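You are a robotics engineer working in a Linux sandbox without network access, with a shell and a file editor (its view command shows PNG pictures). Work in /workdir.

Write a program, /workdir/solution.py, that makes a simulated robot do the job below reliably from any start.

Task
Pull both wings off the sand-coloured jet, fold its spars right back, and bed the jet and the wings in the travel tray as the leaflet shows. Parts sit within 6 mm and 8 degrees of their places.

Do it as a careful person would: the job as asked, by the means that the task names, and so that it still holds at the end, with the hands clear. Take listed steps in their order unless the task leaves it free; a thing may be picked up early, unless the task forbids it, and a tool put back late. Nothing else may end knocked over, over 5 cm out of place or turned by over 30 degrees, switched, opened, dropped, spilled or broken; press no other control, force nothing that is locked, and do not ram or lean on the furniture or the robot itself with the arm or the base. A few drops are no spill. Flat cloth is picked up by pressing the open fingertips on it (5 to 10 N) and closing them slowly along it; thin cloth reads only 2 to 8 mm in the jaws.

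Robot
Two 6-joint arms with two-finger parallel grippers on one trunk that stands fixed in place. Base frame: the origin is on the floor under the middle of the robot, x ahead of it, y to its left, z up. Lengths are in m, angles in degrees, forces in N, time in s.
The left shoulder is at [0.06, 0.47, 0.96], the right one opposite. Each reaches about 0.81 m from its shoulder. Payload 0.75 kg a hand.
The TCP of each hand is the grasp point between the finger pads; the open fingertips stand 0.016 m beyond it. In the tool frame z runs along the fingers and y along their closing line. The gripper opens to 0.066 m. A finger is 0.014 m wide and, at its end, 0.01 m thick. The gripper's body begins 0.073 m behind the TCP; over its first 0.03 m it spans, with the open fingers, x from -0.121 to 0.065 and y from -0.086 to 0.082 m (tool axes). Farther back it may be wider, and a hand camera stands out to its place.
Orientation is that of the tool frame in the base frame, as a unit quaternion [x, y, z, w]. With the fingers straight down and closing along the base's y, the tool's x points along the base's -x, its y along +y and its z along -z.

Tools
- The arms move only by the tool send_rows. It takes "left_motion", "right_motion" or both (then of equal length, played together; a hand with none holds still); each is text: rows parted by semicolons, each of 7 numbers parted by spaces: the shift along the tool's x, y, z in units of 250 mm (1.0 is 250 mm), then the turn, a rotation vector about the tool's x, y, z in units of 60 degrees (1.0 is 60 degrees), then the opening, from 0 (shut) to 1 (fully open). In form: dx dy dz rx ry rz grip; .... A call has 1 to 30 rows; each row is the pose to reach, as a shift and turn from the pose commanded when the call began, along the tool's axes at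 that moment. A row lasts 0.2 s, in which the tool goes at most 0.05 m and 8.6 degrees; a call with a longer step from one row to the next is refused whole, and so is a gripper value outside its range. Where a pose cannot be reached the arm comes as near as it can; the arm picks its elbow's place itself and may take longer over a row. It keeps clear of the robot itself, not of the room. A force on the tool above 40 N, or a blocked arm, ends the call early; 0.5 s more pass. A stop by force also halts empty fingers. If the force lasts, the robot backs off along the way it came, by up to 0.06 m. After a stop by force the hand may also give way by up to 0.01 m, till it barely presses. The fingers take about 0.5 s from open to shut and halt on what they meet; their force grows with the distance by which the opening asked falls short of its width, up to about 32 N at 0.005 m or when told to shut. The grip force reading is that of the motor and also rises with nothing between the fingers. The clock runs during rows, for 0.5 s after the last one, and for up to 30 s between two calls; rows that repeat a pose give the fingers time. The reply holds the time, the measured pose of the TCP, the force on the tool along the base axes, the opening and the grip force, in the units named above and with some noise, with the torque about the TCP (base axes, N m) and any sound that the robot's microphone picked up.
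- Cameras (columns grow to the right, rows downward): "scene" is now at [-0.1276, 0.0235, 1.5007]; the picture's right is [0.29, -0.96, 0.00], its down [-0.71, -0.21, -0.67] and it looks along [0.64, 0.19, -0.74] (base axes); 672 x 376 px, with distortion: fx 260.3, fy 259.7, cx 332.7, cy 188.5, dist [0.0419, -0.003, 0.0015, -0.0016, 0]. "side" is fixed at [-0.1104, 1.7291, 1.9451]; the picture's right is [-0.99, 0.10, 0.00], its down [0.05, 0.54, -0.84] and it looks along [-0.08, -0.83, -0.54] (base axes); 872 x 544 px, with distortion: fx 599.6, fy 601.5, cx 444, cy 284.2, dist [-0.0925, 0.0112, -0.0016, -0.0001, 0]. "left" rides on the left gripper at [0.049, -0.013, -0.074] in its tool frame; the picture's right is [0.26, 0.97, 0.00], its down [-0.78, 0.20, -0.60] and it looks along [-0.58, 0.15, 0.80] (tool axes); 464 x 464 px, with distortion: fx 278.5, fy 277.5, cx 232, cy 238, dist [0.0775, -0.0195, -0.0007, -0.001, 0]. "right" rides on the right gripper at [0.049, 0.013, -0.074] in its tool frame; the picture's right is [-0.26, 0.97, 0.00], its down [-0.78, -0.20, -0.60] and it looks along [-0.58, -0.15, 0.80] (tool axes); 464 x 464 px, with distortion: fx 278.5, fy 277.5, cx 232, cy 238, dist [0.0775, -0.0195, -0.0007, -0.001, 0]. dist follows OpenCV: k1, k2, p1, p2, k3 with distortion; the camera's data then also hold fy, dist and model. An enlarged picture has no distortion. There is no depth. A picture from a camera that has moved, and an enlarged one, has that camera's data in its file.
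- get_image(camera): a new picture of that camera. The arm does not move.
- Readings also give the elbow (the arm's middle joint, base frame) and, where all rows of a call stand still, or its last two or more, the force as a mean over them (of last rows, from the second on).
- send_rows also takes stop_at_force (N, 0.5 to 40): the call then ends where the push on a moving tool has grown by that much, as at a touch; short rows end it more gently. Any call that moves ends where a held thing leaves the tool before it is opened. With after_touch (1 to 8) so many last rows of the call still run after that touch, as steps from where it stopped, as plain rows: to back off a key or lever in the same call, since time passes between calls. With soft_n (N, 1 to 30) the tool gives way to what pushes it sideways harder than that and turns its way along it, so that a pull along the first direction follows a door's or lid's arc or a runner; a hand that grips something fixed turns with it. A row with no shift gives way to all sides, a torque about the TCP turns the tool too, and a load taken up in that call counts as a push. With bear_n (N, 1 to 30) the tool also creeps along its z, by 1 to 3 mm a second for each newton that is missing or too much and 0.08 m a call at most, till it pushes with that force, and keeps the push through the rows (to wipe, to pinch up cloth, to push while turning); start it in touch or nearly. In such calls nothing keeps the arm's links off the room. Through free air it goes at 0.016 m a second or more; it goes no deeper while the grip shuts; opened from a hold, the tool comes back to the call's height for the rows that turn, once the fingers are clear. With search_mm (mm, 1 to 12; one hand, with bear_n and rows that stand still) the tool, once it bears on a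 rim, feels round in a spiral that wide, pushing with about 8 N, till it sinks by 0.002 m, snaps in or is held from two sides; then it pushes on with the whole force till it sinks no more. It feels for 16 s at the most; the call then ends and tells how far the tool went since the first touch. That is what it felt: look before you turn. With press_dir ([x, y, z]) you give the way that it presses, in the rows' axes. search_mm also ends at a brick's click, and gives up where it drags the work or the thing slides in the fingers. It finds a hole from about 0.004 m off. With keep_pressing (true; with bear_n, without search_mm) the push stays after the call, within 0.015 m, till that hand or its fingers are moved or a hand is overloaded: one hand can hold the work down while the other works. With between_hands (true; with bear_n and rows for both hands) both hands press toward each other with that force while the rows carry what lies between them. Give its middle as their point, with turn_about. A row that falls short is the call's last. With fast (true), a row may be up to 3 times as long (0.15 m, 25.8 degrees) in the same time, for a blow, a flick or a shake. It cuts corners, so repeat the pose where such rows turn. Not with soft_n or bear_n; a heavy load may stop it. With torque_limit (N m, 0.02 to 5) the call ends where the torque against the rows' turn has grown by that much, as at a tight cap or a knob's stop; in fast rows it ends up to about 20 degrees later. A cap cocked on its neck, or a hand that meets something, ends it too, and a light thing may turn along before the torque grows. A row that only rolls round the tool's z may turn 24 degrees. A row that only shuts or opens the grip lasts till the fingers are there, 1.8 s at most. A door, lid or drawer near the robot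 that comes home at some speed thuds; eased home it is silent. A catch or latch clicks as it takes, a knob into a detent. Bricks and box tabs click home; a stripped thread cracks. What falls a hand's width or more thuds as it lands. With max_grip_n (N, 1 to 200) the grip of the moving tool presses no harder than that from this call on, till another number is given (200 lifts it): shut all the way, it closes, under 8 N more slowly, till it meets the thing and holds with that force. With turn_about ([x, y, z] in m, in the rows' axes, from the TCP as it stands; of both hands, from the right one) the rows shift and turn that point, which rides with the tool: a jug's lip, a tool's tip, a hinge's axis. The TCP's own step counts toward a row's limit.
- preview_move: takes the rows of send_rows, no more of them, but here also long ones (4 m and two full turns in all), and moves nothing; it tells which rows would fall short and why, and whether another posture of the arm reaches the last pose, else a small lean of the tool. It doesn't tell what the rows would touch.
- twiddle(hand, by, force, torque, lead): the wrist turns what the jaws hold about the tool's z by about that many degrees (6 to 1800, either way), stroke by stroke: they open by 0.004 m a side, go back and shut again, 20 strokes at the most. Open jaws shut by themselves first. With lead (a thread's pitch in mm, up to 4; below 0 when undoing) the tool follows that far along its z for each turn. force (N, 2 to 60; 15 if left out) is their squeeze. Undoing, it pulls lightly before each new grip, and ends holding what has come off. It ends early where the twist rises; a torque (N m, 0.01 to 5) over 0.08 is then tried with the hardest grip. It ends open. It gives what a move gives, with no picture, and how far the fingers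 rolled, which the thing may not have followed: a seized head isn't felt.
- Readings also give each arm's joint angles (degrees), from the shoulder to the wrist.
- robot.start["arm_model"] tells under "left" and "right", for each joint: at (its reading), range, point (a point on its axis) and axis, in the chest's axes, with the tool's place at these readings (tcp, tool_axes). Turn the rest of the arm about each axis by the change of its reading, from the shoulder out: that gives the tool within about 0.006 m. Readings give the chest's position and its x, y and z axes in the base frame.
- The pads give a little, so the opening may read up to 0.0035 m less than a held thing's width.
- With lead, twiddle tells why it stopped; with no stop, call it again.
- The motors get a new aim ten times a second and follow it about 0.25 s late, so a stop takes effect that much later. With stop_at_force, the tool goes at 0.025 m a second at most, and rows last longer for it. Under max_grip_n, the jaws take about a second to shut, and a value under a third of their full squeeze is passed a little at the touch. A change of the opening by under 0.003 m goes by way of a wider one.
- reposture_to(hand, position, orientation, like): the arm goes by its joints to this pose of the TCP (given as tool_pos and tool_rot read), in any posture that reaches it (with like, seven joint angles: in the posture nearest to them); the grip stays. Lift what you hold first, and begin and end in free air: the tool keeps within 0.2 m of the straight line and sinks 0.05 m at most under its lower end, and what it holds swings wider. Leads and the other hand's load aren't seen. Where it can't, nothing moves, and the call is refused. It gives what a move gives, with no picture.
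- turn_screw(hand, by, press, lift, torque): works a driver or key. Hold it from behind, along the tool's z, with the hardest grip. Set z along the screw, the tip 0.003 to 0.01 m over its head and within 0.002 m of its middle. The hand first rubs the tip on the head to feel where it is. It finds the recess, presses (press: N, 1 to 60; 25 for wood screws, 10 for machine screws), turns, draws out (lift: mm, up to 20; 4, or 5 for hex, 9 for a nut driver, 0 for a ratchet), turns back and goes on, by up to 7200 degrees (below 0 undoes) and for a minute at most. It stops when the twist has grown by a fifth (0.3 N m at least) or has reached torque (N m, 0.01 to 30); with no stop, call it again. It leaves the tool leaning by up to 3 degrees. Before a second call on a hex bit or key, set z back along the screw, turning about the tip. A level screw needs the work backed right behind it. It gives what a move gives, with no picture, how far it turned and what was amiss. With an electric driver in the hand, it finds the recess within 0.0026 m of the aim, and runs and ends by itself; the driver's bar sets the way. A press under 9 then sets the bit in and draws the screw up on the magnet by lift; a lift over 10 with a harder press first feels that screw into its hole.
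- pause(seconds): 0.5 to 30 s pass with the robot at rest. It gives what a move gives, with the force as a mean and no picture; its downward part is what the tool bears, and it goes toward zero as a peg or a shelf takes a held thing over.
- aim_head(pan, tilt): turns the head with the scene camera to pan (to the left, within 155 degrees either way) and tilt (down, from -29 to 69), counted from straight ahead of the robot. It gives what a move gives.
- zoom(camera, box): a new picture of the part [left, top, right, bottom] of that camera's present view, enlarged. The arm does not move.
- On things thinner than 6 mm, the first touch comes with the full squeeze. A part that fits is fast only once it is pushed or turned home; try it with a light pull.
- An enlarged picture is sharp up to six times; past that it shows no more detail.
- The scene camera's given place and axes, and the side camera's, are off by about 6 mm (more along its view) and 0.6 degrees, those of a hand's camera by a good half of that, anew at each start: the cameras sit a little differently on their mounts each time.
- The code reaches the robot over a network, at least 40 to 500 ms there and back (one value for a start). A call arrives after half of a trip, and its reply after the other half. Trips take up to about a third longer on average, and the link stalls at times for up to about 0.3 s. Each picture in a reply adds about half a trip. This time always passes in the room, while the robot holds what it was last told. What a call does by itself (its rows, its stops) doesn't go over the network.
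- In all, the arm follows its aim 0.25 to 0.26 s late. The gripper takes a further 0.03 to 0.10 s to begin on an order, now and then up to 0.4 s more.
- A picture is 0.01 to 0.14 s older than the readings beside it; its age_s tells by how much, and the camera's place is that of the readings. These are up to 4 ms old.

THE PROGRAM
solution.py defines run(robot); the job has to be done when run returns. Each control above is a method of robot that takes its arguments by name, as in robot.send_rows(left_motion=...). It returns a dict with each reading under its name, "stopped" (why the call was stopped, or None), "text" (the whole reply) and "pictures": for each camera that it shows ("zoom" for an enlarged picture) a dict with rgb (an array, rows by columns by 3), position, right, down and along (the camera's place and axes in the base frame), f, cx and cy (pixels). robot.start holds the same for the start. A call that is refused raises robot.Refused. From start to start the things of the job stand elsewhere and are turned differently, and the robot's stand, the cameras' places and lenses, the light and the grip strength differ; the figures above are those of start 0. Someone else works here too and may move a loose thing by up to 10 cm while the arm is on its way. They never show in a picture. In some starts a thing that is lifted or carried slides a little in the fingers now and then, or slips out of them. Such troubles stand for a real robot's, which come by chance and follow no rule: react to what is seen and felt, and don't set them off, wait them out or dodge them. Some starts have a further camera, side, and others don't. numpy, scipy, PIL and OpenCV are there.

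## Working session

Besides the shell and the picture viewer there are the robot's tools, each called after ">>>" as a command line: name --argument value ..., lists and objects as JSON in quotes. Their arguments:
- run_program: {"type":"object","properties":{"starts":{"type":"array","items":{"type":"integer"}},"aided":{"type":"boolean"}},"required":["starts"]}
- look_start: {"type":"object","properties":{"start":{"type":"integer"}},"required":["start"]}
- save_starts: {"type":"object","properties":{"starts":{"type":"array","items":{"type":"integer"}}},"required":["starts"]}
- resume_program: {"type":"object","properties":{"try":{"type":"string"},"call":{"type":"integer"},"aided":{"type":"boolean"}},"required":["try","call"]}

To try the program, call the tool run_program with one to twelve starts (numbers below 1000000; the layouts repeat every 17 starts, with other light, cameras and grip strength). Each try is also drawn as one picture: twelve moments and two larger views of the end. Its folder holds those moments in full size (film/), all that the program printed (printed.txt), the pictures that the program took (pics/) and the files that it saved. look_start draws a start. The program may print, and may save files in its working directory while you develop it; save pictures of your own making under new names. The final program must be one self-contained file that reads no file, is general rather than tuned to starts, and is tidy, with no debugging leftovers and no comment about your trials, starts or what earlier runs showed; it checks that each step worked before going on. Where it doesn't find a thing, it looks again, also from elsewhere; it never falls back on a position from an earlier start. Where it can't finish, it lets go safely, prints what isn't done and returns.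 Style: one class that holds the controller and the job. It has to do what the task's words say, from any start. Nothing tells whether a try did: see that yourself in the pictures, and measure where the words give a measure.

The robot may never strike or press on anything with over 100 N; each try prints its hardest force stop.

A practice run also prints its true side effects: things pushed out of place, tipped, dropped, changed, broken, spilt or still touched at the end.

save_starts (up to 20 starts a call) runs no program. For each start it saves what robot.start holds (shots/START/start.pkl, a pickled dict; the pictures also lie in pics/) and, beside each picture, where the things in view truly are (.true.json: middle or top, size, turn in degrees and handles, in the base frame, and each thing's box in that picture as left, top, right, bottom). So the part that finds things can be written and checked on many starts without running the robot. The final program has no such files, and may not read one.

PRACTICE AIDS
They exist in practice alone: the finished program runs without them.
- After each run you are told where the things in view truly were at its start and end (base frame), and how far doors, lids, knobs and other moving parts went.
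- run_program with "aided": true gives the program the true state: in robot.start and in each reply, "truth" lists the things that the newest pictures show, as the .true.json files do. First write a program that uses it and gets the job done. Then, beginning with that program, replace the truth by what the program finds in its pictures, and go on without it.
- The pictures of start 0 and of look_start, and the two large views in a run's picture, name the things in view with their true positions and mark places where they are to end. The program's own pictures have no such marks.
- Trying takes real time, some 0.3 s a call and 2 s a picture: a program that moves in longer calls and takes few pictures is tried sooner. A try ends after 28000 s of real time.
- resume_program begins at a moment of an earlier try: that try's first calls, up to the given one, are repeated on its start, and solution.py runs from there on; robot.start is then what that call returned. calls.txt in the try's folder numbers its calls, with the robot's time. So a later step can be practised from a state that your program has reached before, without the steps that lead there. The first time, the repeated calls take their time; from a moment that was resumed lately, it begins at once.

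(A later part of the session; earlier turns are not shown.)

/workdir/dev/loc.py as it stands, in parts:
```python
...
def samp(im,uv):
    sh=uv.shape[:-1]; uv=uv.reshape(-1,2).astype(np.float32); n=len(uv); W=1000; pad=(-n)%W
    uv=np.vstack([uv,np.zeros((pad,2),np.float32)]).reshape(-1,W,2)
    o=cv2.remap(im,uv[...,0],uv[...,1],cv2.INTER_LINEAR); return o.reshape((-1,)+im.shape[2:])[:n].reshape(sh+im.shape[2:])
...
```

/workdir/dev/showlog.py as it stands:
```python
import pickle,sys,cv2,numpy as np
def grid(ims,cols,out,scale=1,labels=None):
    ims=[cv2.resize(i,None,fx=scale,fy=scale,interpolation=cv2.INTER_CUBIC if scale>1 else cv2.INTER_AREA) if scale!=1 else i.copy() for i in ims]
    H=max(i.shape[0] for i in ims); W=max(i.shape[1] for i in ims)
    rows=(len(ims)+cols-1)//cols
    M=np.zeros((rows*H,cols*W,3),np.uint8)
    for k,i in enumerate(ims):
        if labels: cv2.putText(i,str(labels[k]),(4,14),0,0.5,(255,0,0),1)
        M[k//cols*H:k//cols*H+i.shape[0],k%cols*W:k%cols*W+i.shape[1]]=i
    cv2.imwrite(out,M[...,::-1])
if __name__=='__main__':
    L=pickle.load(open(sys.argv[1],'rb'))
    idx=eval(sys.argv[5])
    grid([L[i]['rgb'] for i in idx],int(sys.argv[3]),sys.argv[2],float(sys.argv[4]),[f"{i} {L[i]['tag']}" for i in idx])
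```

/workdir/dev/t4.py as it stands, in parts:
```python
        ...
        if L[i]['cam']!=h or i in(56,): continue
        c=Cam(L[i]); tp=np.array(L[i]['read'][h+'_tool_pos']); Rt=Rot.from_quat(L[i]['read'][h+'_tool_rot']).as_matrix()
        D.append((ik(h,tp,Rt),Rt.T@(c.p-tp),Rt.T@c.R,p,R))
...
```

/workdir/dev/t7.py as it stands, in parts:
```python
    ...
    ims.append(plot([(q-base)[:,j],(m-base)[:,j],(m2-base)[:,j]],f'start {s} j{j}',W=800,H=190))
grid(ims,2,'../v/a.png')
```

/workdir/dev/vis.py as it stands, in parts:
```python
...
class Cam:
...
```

View /workdir/v/a.png

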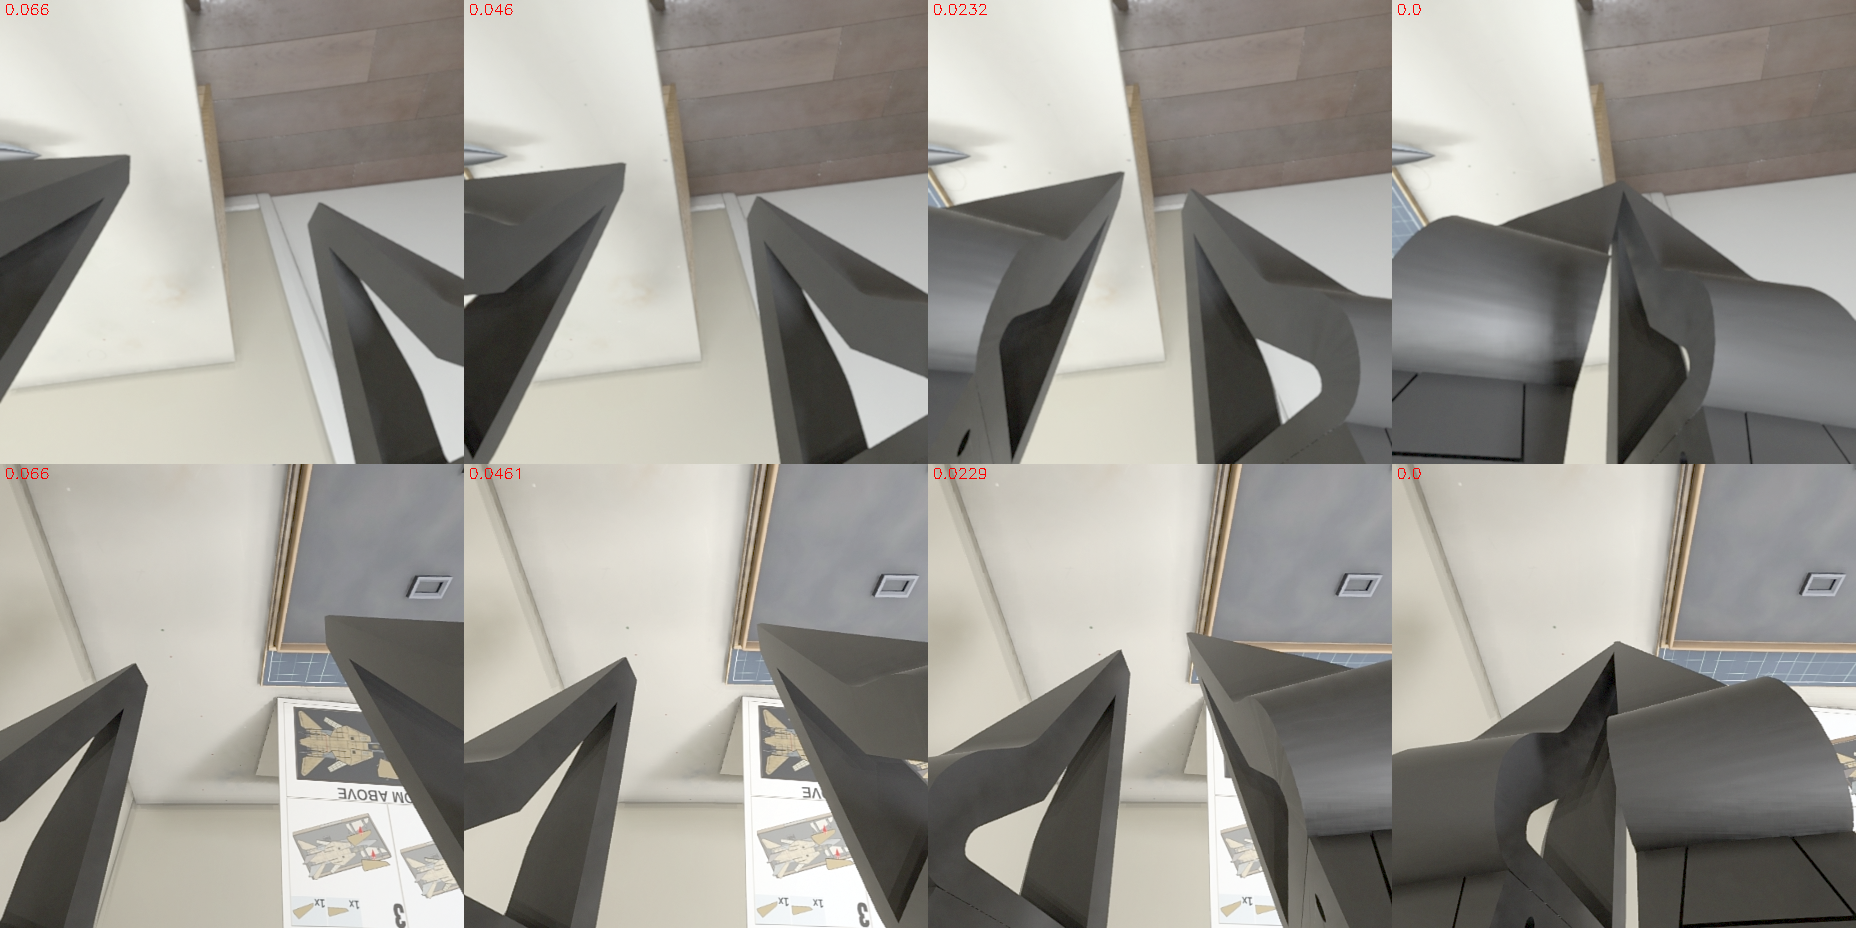

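```bash
cd /workdir/dev; cat > t8.py <<'E'
from loc import *
from scipy.optimize import least_squares
D=[]
for s in (0,1,2,3,5,7,9,11,12,13,14,15):
    L=pickle.load(open(f'../runs/009_start{s}/log.pkl','rb'))
    for i in (4,5,6,8,9,10):
        p=L[i]; h=p['cam']; c=Cam(p); tp=np.array(p['read'][h+'_tool_pos']); Rt=Rot.from_quat(p['read'][h+'_tool_rot']).as_matrix()
        c.p=Rt.T@(c.p-tp); c.R=Rt.T@c.R; c.w=p['read'][h+'_width']; c.key=(s,h); c.lg=cv2.GaussianBlur(np.log(c.rgb.astype(np.float32).mean(2)+8),(0,0),0.7); D.append(c)
keys=sorted({c.key for c in D})
for h in('left','right'):
    pm=np.mean([c.p for c in D if c.key[1]==h],0); Rm=Rot.from_matrix([c.R for c in D if c.key[1]==h]).mean(); print(h,pm,np.std([c.p for c in D if c.key[1]==h],0),Rm.as_matrix().T)
def model(g,w):
    a,e,b,eb,cx,d,e2=g; P=[];T=[];N=[]
    for s in(1,-1):
        A=np.array([a,s*(w/2+e),.016]);B=np.array([-a,s*(w/2+e),.016]);C=np.array([-b,s*(w/2+eb),-.024]);Dd=np.array([cx,s*(w/2+d),-.014]); A2=A+[0,s*e2,0]
        for u,v,n in((A,B,4),(B,C,12),(A2,Dd,8)):
            for t in np.linspace(.2,.8,n) if n==4 else np.linspace(.08,.95,n): P.append(u+(v-u)*t); T.append(v-u); N.append([0,s*(w/2+0.006),-0.005])
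    return np.array(P),np.array(T),np.array(N)
g=np.array([.005,0,.011,0,.011,.016,0.001]); X={k:np.zeros(6) for k in keys}
def proj(c,x,P): return c.proj((P-c.p-x[:3])@Rot.from_rotvec(x[3:]).as_matrix()+c.p)
def prof(c,x,R):
    P,T,N=model(g,c.w); uv=proj(c,x,P); t=proj(c,x,P+T*.01)-uv; t/=np.linalg.norm(t,axis=1,keepdims=True); n=np.c_[-t[:,1],t[:,0]]
    n*=np.sign(((uv-proj(c,x,N))*n).sum(1))[:,None]; s=np.arange(-R,R+.01,.25)
    pr=samp(c.lg,uv[:,None]+n[:,None]*s[None,:,None]); return uv,n,s,gf(pr,2,axis=1,order=1)
for k in keys:
    best=-1
    for dx in np.arange(-.009,.0091,.001):
        for dy in np.arange(-.009,.0091,.001):
            c=[c for c in D if c.key==k][0]; x=np.r_[c.R@[dx,dy,0],0,0,0]; sc=np.minimum(prof(c,x,3)[3].max(1),.1).sum()
            if sc>best: best=sc; X[k]=x
for R in(8,6,4,2):
    obs=[]
    for c in D:
        uv,n,s,gr=prof(c,X[c.key],R); i=gr.argmax(1); ok=(gr.max(1)>0.05)&(i>0)&(i<len(s)-1)&(uv>3).all(1)&(uv<460).all(1); obs.append((ok,uv+n*s[i][:,None],n))
    def res(v):
        o=[];M={}
        for c,(ok,q,n) in zip(D,obs):
            j=keys.index(c.key); o.append(((proj(c,v[7+6*j:13+6*j],model(v[:7],c.w)[0])-q)*n).sum(1)[ok]/0.5)
        return np.concatenate(o+[(v[7:].reshape(-1,6)/[.003,.003,.003,.006,.006,.006]).ravel()*0.7])
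    v=np.r_[g,np.concatenate([X[k] for k in keys])]
    for it in range(2):
        r=res(v); J=np.zeros((len(r),len(v)))
        rows=np.concatenate([np.full(o[0].sum(),keys.index(c.key)) for c,o in zip(D,obs)]+[np.repeat(np.arange(len(keys)),6)])
        for m in range(7): d=np.zeros(len(v)); d[m]=1e-6; J[:,m]=(res(v+d)-r)/1e-6
        for m in range(6): d=np.zeros(len(v)); d[7+m::6]=1e-6; J[np.arange(len(r)),7+6*rows+m]=(res(v+d)-r)/1e-6
        w=1/(1+(r/R)**2); w[-6*len(keys):]=1; v=v-np.linalg.solve((J*w[:,None]).T@J+np.eye(len(v))*1e4,(J*w[:,None]).T@r)
    g=v[:7]; X={k:v[7+6*j:13+6*j] for j,k in enumerate(keys)}
    print(R,(g*1e3).round(2),np.median(np.abs(r))*0.5,len(r))
A=np.array(list(X.values())); print(A[::2].mean(0)*1e3,A[1::2].mean(0)*1e3,A.std(0)*1e3)
ims=[]
for c in D[18:24]:
    im=(255*(c.rgb/255)**0.6).astype(np.uint8)
    for u in proj(c,X[c.key],model(g,c.w)[0]): cv2.circle(im,tuple(np.round(u).astype(int)),1,(255,0,0),-1)
    ims.append(im[100:400])
from showlog import grid; grid(ims,3,'../v/a.png')
E
time python3 t8.py
```

```text
left [ 0.0486 -0.0128 -0.0746] [0.0007 0.001  0.0002] [[ 0.2561  0.9667  0.0001]
 [-0.7758  0.2056 -0.5965]
 [-0.5766  0.1527  0.8026]]
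right [ 0.0486  0.0128 -0.073 ] [0.0005 0.0007 0.0002] [[-0.2564  0.9666 -0.0001]
 [-0.7756 -0.2058 -0.5967]
 [-0.5768 -0.1529  0.8024]]
8 [ 4.86  0.06 17.2   3.03 11.   14.73  1.75] 0.3313338515154833 3210
6 [ 4.88  0.08 19.32  4.1  10.91 15.05  1.69] 0.2665395830350897 3329
4 [ 4.87  0.04 19.48  4.18 10.95 15.04  1.88] 0.2545643297397889 3331
2 [ 4.86  0.   19.17  3.99 10.92 15.08  1.89] 0.21695415360606618 3306
[-2.6338 -0.0366 -0.167  -0.6707 -0.063   0.9214] [-2.8638 -0.5423 -0.6651 -0.1707 -2.1548  0.6531] [2.3192 2.4894 3.2872 4.1453 3.8326 3.7856]
real	0m22.808s
user	0m22.788s
sys	0m0.432s
```

View /workdir/v/a.png

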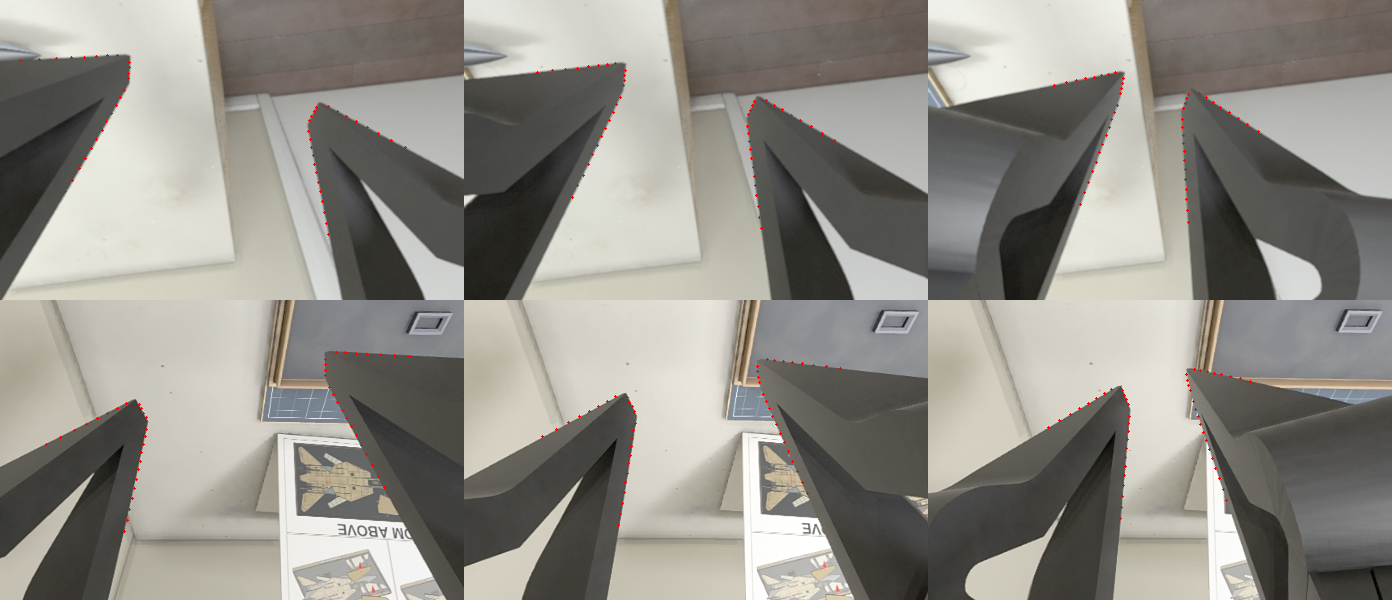

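```bash
cd /workdir; ls; ls dev runs; wc -l dev/*.py
```

```text
dev
pics
runs
shots
solution.py
start0
v
dev:
base.py
base2.py
data5.py
jetmap.npz
kin.py
loc.py
mont.py
plot.py
poses005.pkl
scenefix.npy
showlog.py
t1.py
t2.py
t3.py
t4.py
t5.py
t6.py
t7.py
t8.py
truth.py
vis.py

runs:
003_start16
004_start16
005_start4
006_start4
006_start9
007_start4
007_start9
008_start4
009_start0
009_start1
009_start11
009_start12
009_start13
009_start14
009_start15
009_start2
009_start3
009_start5
009_start7
009_start9
   40 dev/base.py
   42 dev/base2.py
   12 dev/data5.py
   24 dev/kin.py
   82 dev/loc.py
   13 dev/mont.py
   15 dev/plot.py
   14 dev/showlog.py
    8 dev/t1.py
   43 dev/t2.py
   12 dev/t3.py
   23 dev/t4.py
   14 dev/t5.py
   30 dev/t6.py
   10 dev/t7.py
   55 dev/t8.py
    8 dev/truth.py
   34 dev/vis.py
  479 total
```

```bash
cd /workdir/dev; cat base.py kin.py base2.py vis.py loc.py
```

```text
import numpy as np, cv2, json, pickle, time
from scipy.spatial.transform import Rotation as Rot
np.set_printoptions(precision=4, suppress=True, linewidth=200)
def down(yaw=0.0, pitch=0.0, roll=0.0):
    R0=np.diag([-1.,1,-1])
    return Rot.from_euler('z',yaw,degrees=True).as_matrix()@R0@Rot.from_euler('yx',[pitch,roll],degrees=True).as_matrix()
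class Base:
    def __init__(s, robot):
        s.r=robot; s.last=robot.start
        s.cmd={h:s.pose(h) for h in('left','right')}
        s.g={h:min(1,s.last[h+'_width']/0.066) for h in('left','right')}
        s.n=0
    def pose(s,h):
        return np.array(s.last[h+'_tool_pos'],float), Rot.from_quat(s.last[h+'_tool_rot']).as_matrix()
    def rows(s,h,p,R,g,n,hold=0):
        p0,R0=s.cmd[h]
        d=R0.T@(p-p0); rv=Rot.from_matrix(R0.T@R).as_rotvec()
        out=[]
        for k in list(range(1,n+1))+[n]*hold:
            a=k/n
            out.append(' '.join('%.5f'%v for v in [*(d*a/0.25),*(np.degrees(rv)*a/60),g]))
        return '; '.join(out)
    def move(s,h,p=None,R=None,g=None,step=0.03,astep=7,hold=0,**kw):
        p0,R0=s.cmd[h]
        p=p0 if p is None else np.array(p,float); R=R0 if R is None else R
        if g is not None: s.g[h]=g
        n=max(1,int(np.ceil(max(np.linalg.norm(p-p0)/step,np.degrees(Rot.from_matrix(R0.T@R).magnitude())/astep))))
        if n+hold>30:
            pm=(p+p0)/2; Rm=R0@Rot.from_rotvec(Rot.from_matrix(R0.T@R).as_rotvec()/2).as_matrix()
            s.move(h,pm,Rm,step=step,astep=astep,**kw)
            if s.last['stopped']: return s.last
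            return s.move(h,p,R,step=step,astep=astep,hold=hold,**kw)
        s.last=s.r.send_rows(**{h+'_motion':s.rows(h,p,R,s.g[h],n,hold)},**kw)
        s.cmd[h]=(p,R)
        if s.last['stopped']:
            print('STOP',s.last['stopped']); s.cmd[h]=s.pose(h)
        return s.last
    def report(s,h,tag=''):
        p,R=s.pose(h); pc,Rc=s.cmd[h]
        print(tag,h,'t',s.last['t'],'p',p,'err',(p-pc)*1e3,'rot',np.degrees(Rot.from_matrix(R@Rc.T).as_rotvec()).round(2),'F',s.last[h+'_ft_force'],'w',s.last[h+'_width'],s.last[h+'_gripper_force'],'q',s.last[h+'_joint angles'])
import numpy as np
from scipy.spatial.transform import Rotation as Rot
L1,L2,L3=0.3059,0.300,0.200
OFF=11.31
SH={'left':np.array([0.06,0.47,0.96]),'right':np.array([0.06,-0.47,0.96])}
def rx(a): c,s=np.cos(np.radians(a)),np.sin(np.radians(a)); return np.array([[1,0,0],[0,c,-s],[0,s,c]])
def ry(a): c,s=np.cos(np.radians(a)),np.sin(np.radians(a)); return np.array([[c,0,s],[0,1,0],[-s,0,c]])
def rz(a): c,s=np.cos(np.radians(a)),np.sin(np.radians(a)); return np.array([[c,-s,0],[s,c,0],[0,0,1]])
def fk(h,q):
    m=-1 if h=='left' else 1
    R=rz(m*q[0]); p=SH[h]+R@ry(q[1]+OFF)@[0,0,L1]
    R=R@ry(q[1]+q[3]); p=p+R@[0,0,L2]
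    R=R@rz(m*q[4])@ry(q[5])@rz(m*q[6])
    return p+R@[0,0,L3],R
def ik(h,p,R):
    m=-1 if h=='left' else 1
    w=np.array(p)-R[:,2]*L3-SH[h]
    d=np.linalg.norm(w); a=np.degrees(np.arctan2(w[1],w[0]))
    if d>L1+L2: return None
    bend=np.degrees(np.arccos((d*d-L1*L1-L2*L2)/(2*L1*L2)))
    up=np.degrees(np.arctan2(np.hypot(w[0],w[1]),w[2])-np.arccos((d*d+L1*L1-L2*L2)/(2*d*L1)))
    M=(rz(a)@ry(up+bend)).T@R
    q6=np.degrees(np.arccos(M[2,2])); q5=np.degrees(np.arctan2(M[1,2],M[0,2])); q7=np.degrees(np.arctan2(M[2,1],-M[2,0]))
    return np.array([m*a,up-OFF,0,bend+OFF,m*q5,q6,m*q7])
def okq(q):
    return q is not None and -100<q[1]<66 and 22<q[3]<170 and abs(q[4])<100 and 8<q[5]<122 and abs(q[6])<170
CAM={'left':np.array([0.0486,-0.013,-0.0745]),'right':np.array([0.0486,0.013,-0.073])}
def look_pose(h,P,az,el,D,ang=22):
    # camera looks at P from azimuth az (direction of view), elevation el; view ray is `ang` deg from tool z towards -x
    d=rz(az)@np.array([np.cos(np.radians(el)),0,-np.sin(np.radians(el))])
    R=rz(az)@ry(-(90-el-ang))@np.diag([-1.,1,-1])
    return np.array(P)-D*d-R@CAM[h],R
class Rec(Base):
    def __init__(s,robot):
        super().__init__(robot); s.log=[]
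    def pic(s,cam,box=None,tag=''):
        r=s.r.get_image(camera=cam) if box is None else s.r.zoom(camera=cam,box=[float(b) for b in box])
        p=dict(list(r['pictures'].values())[0]); p['cam']=cam; p['tag']=tag; p['zoom']=box is not None
        p['read']={k:v for k,v in s.last.items() if k not in('pictures','text')}; p['truth']=r.get('truth')
        s.log.append(p); return p
    def zoom_at(s,cam,pic,P,w,tag=''):
        d=np.array(P)-pic['position']; z=d@pic['along']
        u,v=pic['cx']+pic['f']*d@pic['right']/z,pic['cy']+pic['f']*d@pic['down']/z
        H,W=pic['rgb'].shape[:2]; a=w*pic['f']/z; b=a*H/W
        u=np.clip(u,a,W-a); v=np.clip(v,b,H-b)
        return s.pic(cam,[u-a,v-b,u+a,v+b],tag)
    def save(s,name='log.pkl'):
        pickle.dump(s.log,open(name,'wb'))
    def goj(s,h,p,R,g=None):
        # joint-interpolated move
        p0,R0=s.cmd[h]; q0=ik(h,p0,R0); q1=ik(h,p,R)
        if g is not None: s.g[h]=g
        n=int(max(np.abs(q1-q0).max()/5,np.linalg.norm(p-p0)/0.03,2))+1
        way=[]
        for k in range(1,n+1):
            a=k/n; Rk=fk(h,q0+(q1-q0)*a)[1]; way.append((p0+(p-p0)*a,Rk))
        s.follow(h,way)
    def follow(s,h,way,**kw):
        while way:
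            part,way=way[:30],way[30:]
            p0,R0=s.cmd[h]
            rows='; '.join(' '.join('%.5f'%v for v in[*(R0.T@(p-p0)/0.25),*(np.degrees(Rot.from_matrix(R0.T@R).as_rotvec())/60),s.g[h]]) for p,R in part)
            s.last=s.r.send_rows(**{h+'_motion':rows},**kw); s.cmd[h]=part[-1]
            if s.last['stopped']:
                print('STOP',s.last['stopped']); s.cmd[h]=s.pose(h); break
        return s.last
import numpy as np, cv2, pickle
from scipy.spatial.transform import Rotation as Rot
np.set_printoptions(precision=4, suppress=True, linewidth=200)
class Cam:
    def __init__(s,p):
        s.rgb=p['rgb']; s.p=np.array(p['position'],float)
        R=np.array([p['right'],p['down'],p['along']],float).T
        u,_,vt=np.linalg.svd(R); s.R=u@vt
        s.f=np.array([p['f'],p.get('fy',p['f'])]); s.c=np.array([p['cx'],p['cy']]); s.dist=np.array(p.get('dist',[0]*5),float)
    def proj(s,P):
        d=(np.asarray(P,float)-s.p)@s.R
        z=np.maximum(d[...,2],1e-3); x=d[...,0]/z; y=d[...,1]/z
        k1,k2,p1,p2,k3=s.dist; r2=np.minimum(x*x+y*y,2.2); k=1+k1*r2+k2*r2*r2
        return np.stack([x*k+2*p1*x*y+p2*(r2+2*x*x),y*k+p1*(r2+2*y*y)+2*p2*x*y],-1)*s.f+s.c
    def ray(s,uv):
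        uv=np.asarray(uv,float); K=np.array([[s.f[0],0,s.c[0]],[0,s.f[1],s.c[1]],[0,0,1]])
        xy=cv2.undistortPoints(uv.reshape(-1,1,2),K,s.dist).reshape(uv.shape)
        d=np.concatenate([xy,np.ones(xy.shape[:-1]+(1,))],-1)@s.R.T
        return d/np.linalg.norm(d,axis=-1,keepdims=True)
    def hit(s,uv,z):
        d=s.ray(uv); return s.p+d*((z-s.p[2])/d[...,2])[...,None]
    def ortho(s,O,ex,ey,xr,yr,res):
        xs=np.arange(xr[0],xr[1],res); ys=np.arange(yr[0],yr[1],res)
        P=np.array(O)+xs[None,:,None]*np.array(ex)+ys[:,None,None]*np.array(ey)
        uv=s.proj(P).astype(np.float32)
        return cv2.remap(s.rgb,uv[...,0],uv[...,1],cv2.INTER_CUBIC)
def axes(im,xr,yr,res,step=0.02):
    im=np.ascontiguousarray(im)
    for x in np.arange(np.ceil(xr[0]/step)*step,xr[1],step):
        u=int(round((x-xr[0])/res)); cv2.line(im,(u,0),(u,8),(255,0,0)); cv2.putText(im,'%d'%round(x*1e3),(u-10,20),0,0.35,(255,0,0))
    for y in np.arange(np.ceil(yr[0]/step)*step,yr[1],step):
        u=int(round((y-yr[0])/res)); cv2.line(im,(0,u),(8,u),(255,0,0)); cv2.putText(im,'%d'%round(y*1e3),(10,u+4),0,0.35,(255,0,0))
    return im
def save(f,im): cv2.imwrite('/workdir/v/'+f,np.ascontiguousarray(im[...,::-1]) if im.ndim==3 else im)
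from vis import *
from kin import *
from scipy.ndimage import gaussian_filter1d as gf
def seg_samples(segs,step):
    P=[];T=[]
    for a,b in segs:
        a=np.array(a,float);b=np.array(b,float);l=np.linalg.norm(b-a);n=max(1,int(round(l/step)))
        t=(np.arange(n)+0.5)/n; P.append(a+t[:,None]*(b-a)); T.append(np.tile((b-a)/l,(n,1)))
    return np.vstack(P),np.vstack(T)
XS=np.arange(-150,151,20)*1e-3; YS=np.arange(-410,411,20)*1e-3
GRID=[([x,-.41,0],[x,.41,0]) for x in XS]+[([-.15,y,0],[.15,y,0]) for y in YS]+[([.162,-.41,0],[.162,.41,0]),([-.15,.422,0],[.15,.422,0]),([-.15,-.422,0],[.15,-.422,0])]
GP,GT=seg_samples(GRID,0.01)
keep=~((GP[:,1]<0)&(GP[:,0]<0.115)); GP,GT=GP[keep],GT[keep]
def blue(rgb):
    f=cv2.GaussianBlur(rgb.astype(np.float32),(0,0),1.5)
    return (f[...,2]-f[...,0])/(f.sum(2)+30)
def segments(c):
    g=cv2.cvtColor(c.rgb,cv2.COLOR_RGB2GRAY)
    S=cv2.createLineSegmentDetector().detect(g)[0].reshape(-1,2,2).astype(float)
    l=np.linalg.norm(S[:,0]-S[:,1],axis=1); S=S[l>12]; l=l[l>12]
    return S,l
def fit_rot(c):
    S,l=segments(c); b=blue(c.rgb)
    m=S.mean(1).astype(int); ok=b[np.clip(m[:,1],0,463),np.clip(m[:,0],0,463)]>0.03
    S,l=S[ok],l[ok]
    r=c.ray(S); n=np.cross(r[:,0],r[:,1]); n/=np.linalg.norm(n,axis=1,keepdims=True)
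    g=np.radians(np.arange(-9,9.1,1.0)); W=np.stack(np.meshgrid(g,g,g),-1).reshape(-1,3)
    Rs=Rot.from_rotvec(W).as_matrix()
    e=np.abs(Rs[:,:2]@n.T).min(1)
    sc=(np.exp(-0.5*(e/0.015)**2)*l).sum(1)
    R=Rs[sc.argmax()]
    for it in range(8):
        m=n@R.T; k=np.abs(m[:,:2]).argmin(1); ax=np.eye(3)[k]; e=(m*ax).sum(1); J=np.cross(m,ax); w=l*np.exp(-0.5*(e/0.01)**2)
        d=-np.linalg.solve((J*w[:,None]).T@J+np.eye(3)*1e-1,(J*w[:,None]).T@e); R=Rot.from_rotvec(d).as_matrix()@R
    return R
def ridge_map(c,sig=1.0):
    g=c.rgb[...,1].astype(np.float32)
    a=cv2.GaussianBlur(g,(0,0),sig); bg=cv2.morphologyEx(a,cv2.MORPH_OPEN,np.ones((9,9)))
    b=cv2.erode(blue(cv2.morphologyEx(c.rgb,cv2.MORPH_OPEN,np.ones((7,7)))),np.ones((5,5)))>0.03
    return np.minimum((a-bg)/(bg+15),0.6)*b,b
def samp(im,uv):
    sh=uv.shape[:-1]; uv=uv.reshape(-1,2).astype(np.float32); n=len(uv); W=1000; pad=(-n)%W
    uv=np.vstack([uv,np.zeros((pad,2),np.float32)]).reshape(-1,W,2)
    o=cv2.remap(im,uv[...,0],uv[...,1],cv2.INTER_LINEAR); return o.reshape((-1,)+im.shape[2:])[:n].reshape(sh+im.shape[2:])
def grid_obs(c,B,rm,R):
    uv=c.proj(GP+B); t=c.proj(GP+B+GT*1e-3)-uv; t/=np.linalg.norm(t,axis=1,keepdims=True)+1e-9; n=np.c_[-t[:,1],t[:,0]]
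    H,W=rm.shape; ok=(uv[:,0]>4)&(uv[:,0]<W-5)&(uv[:,1]>4)&(uv[:,1]<H-5)&((GP+B-c.p)@c.R[:,2]>0.03)
    sp=np.abs(((c.proj(GP+B+np.cross(GT,[0,0,1])*0.02)-uv)*n).sum(1)); ok&=sp>9
    s=np.arange(-R,R+.01,0.25)
    pr=sum(samp(rm,uv[:,None]+n[:,None]*s[None,:,None]+t[:,None]*k) for k in(-2,0,2))/3
    pr=gf(pr,2,axis=1); i=pr.argmax(1); v=pr.max(1); ok&=(i>0)&(i<len(s)-1)&(v>0.08)
    return np.where(ok)[0],(uv+n*s[i][:,None])[ok],n[ok]
def refine(c,B,rm,piv,Rs=(4,3,2,2)):
    for R in Rs:
        idx,q,n=grid_obs(c,B,rm,R); P=GP[idx]+B
        for it in range(3):
            uv=c.proj(P); e=((uv-q)*n).sum(1)
            J=np.stack([((c.proj(P-(np.eye(3)[k] if k<3 else np.cross(np.eye(3)[k-3],P-piv))*1e-5)-uv)*n).sum(1)/1e-5 for k in range(6)],1)
            w=1/(1+(e/(R/5))**2); d=-np.linalg.solve((J*w[:,None]).T@J+np.eye(6),(J*w[:,None]).T@e)
            Q=Rot.from_rotvec(d[3:]).as_matrix(); c.p=piv+Q@(c.p-piv)+d[:3]; c.R=Q@c.R; piv=piv+d[:3]
    return idx,e,n,piv
def localise(c,B,tcp):
    R=fit_rot(c); c.p=tcp+R@(c.p-tcp); c.R=R@c.R
    rm,bm=ridge_map(c); rb=cv2.GaussianBlur(rm,(0,0),1.0)
    uv=c.proj(GP+B); ok=(uv>0).all(1)&(uv<464).all(1)&((GP+B-c.p)@c.R[:,2]>0.03); P=(GP+B)[ok]
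    g=np.arange(-0.024,0.0241,0.002); D=np.stack(np.meshgrid(g,g,g[3:-3]),-1).reshape(-1,3)
    P=P[::max(1,len(P)//400)]
    sc=samp(rb,c.proj(P[None]-D[:,None])).mean(1)
    ys,xs=np.nonzero(bm[::5,::5]); rays=c.ray(np.c_[xs,ys]*5.0)
    top=np.argsort(-sc)[:200]; out=[]
    for k in top:
        o=c.p+D[k]; H=o+rays*((B[2]-o[2])/rays[:,2])[:,None]-B
        out.append(((np.abs(H[:,0])>0.168)|(np.abs(H[:,1])>0.428)).mean())
    k=top[np.argmax(np.log(sc[top])-5*np.array(out)-0.5*(np.linalg.norm(D[top],axis=1)/0.03)**2)]
    c.p=c.p+D[k]
    return refine(c,B,rm,tcp+D[k])
def draw(c,segs,B,col=(255,0,0),im=None,S=1):
    im=c.rgb.copy() if im is None else im
    for a,b in segs:
        P=np.array(a)+np.linspace(0,1,20)[:,None]*(np.array(b)-a)+B; P=P[(P-c.p)@c.R[:,2]>0.03]
        if len(P)>1: cv2.polylines(im,[np.round(((c.proj(P)+.5)*S-.5)*16).astype(np.int32)],False,col,1,cv2.LINE_AA,4)
    return im
```

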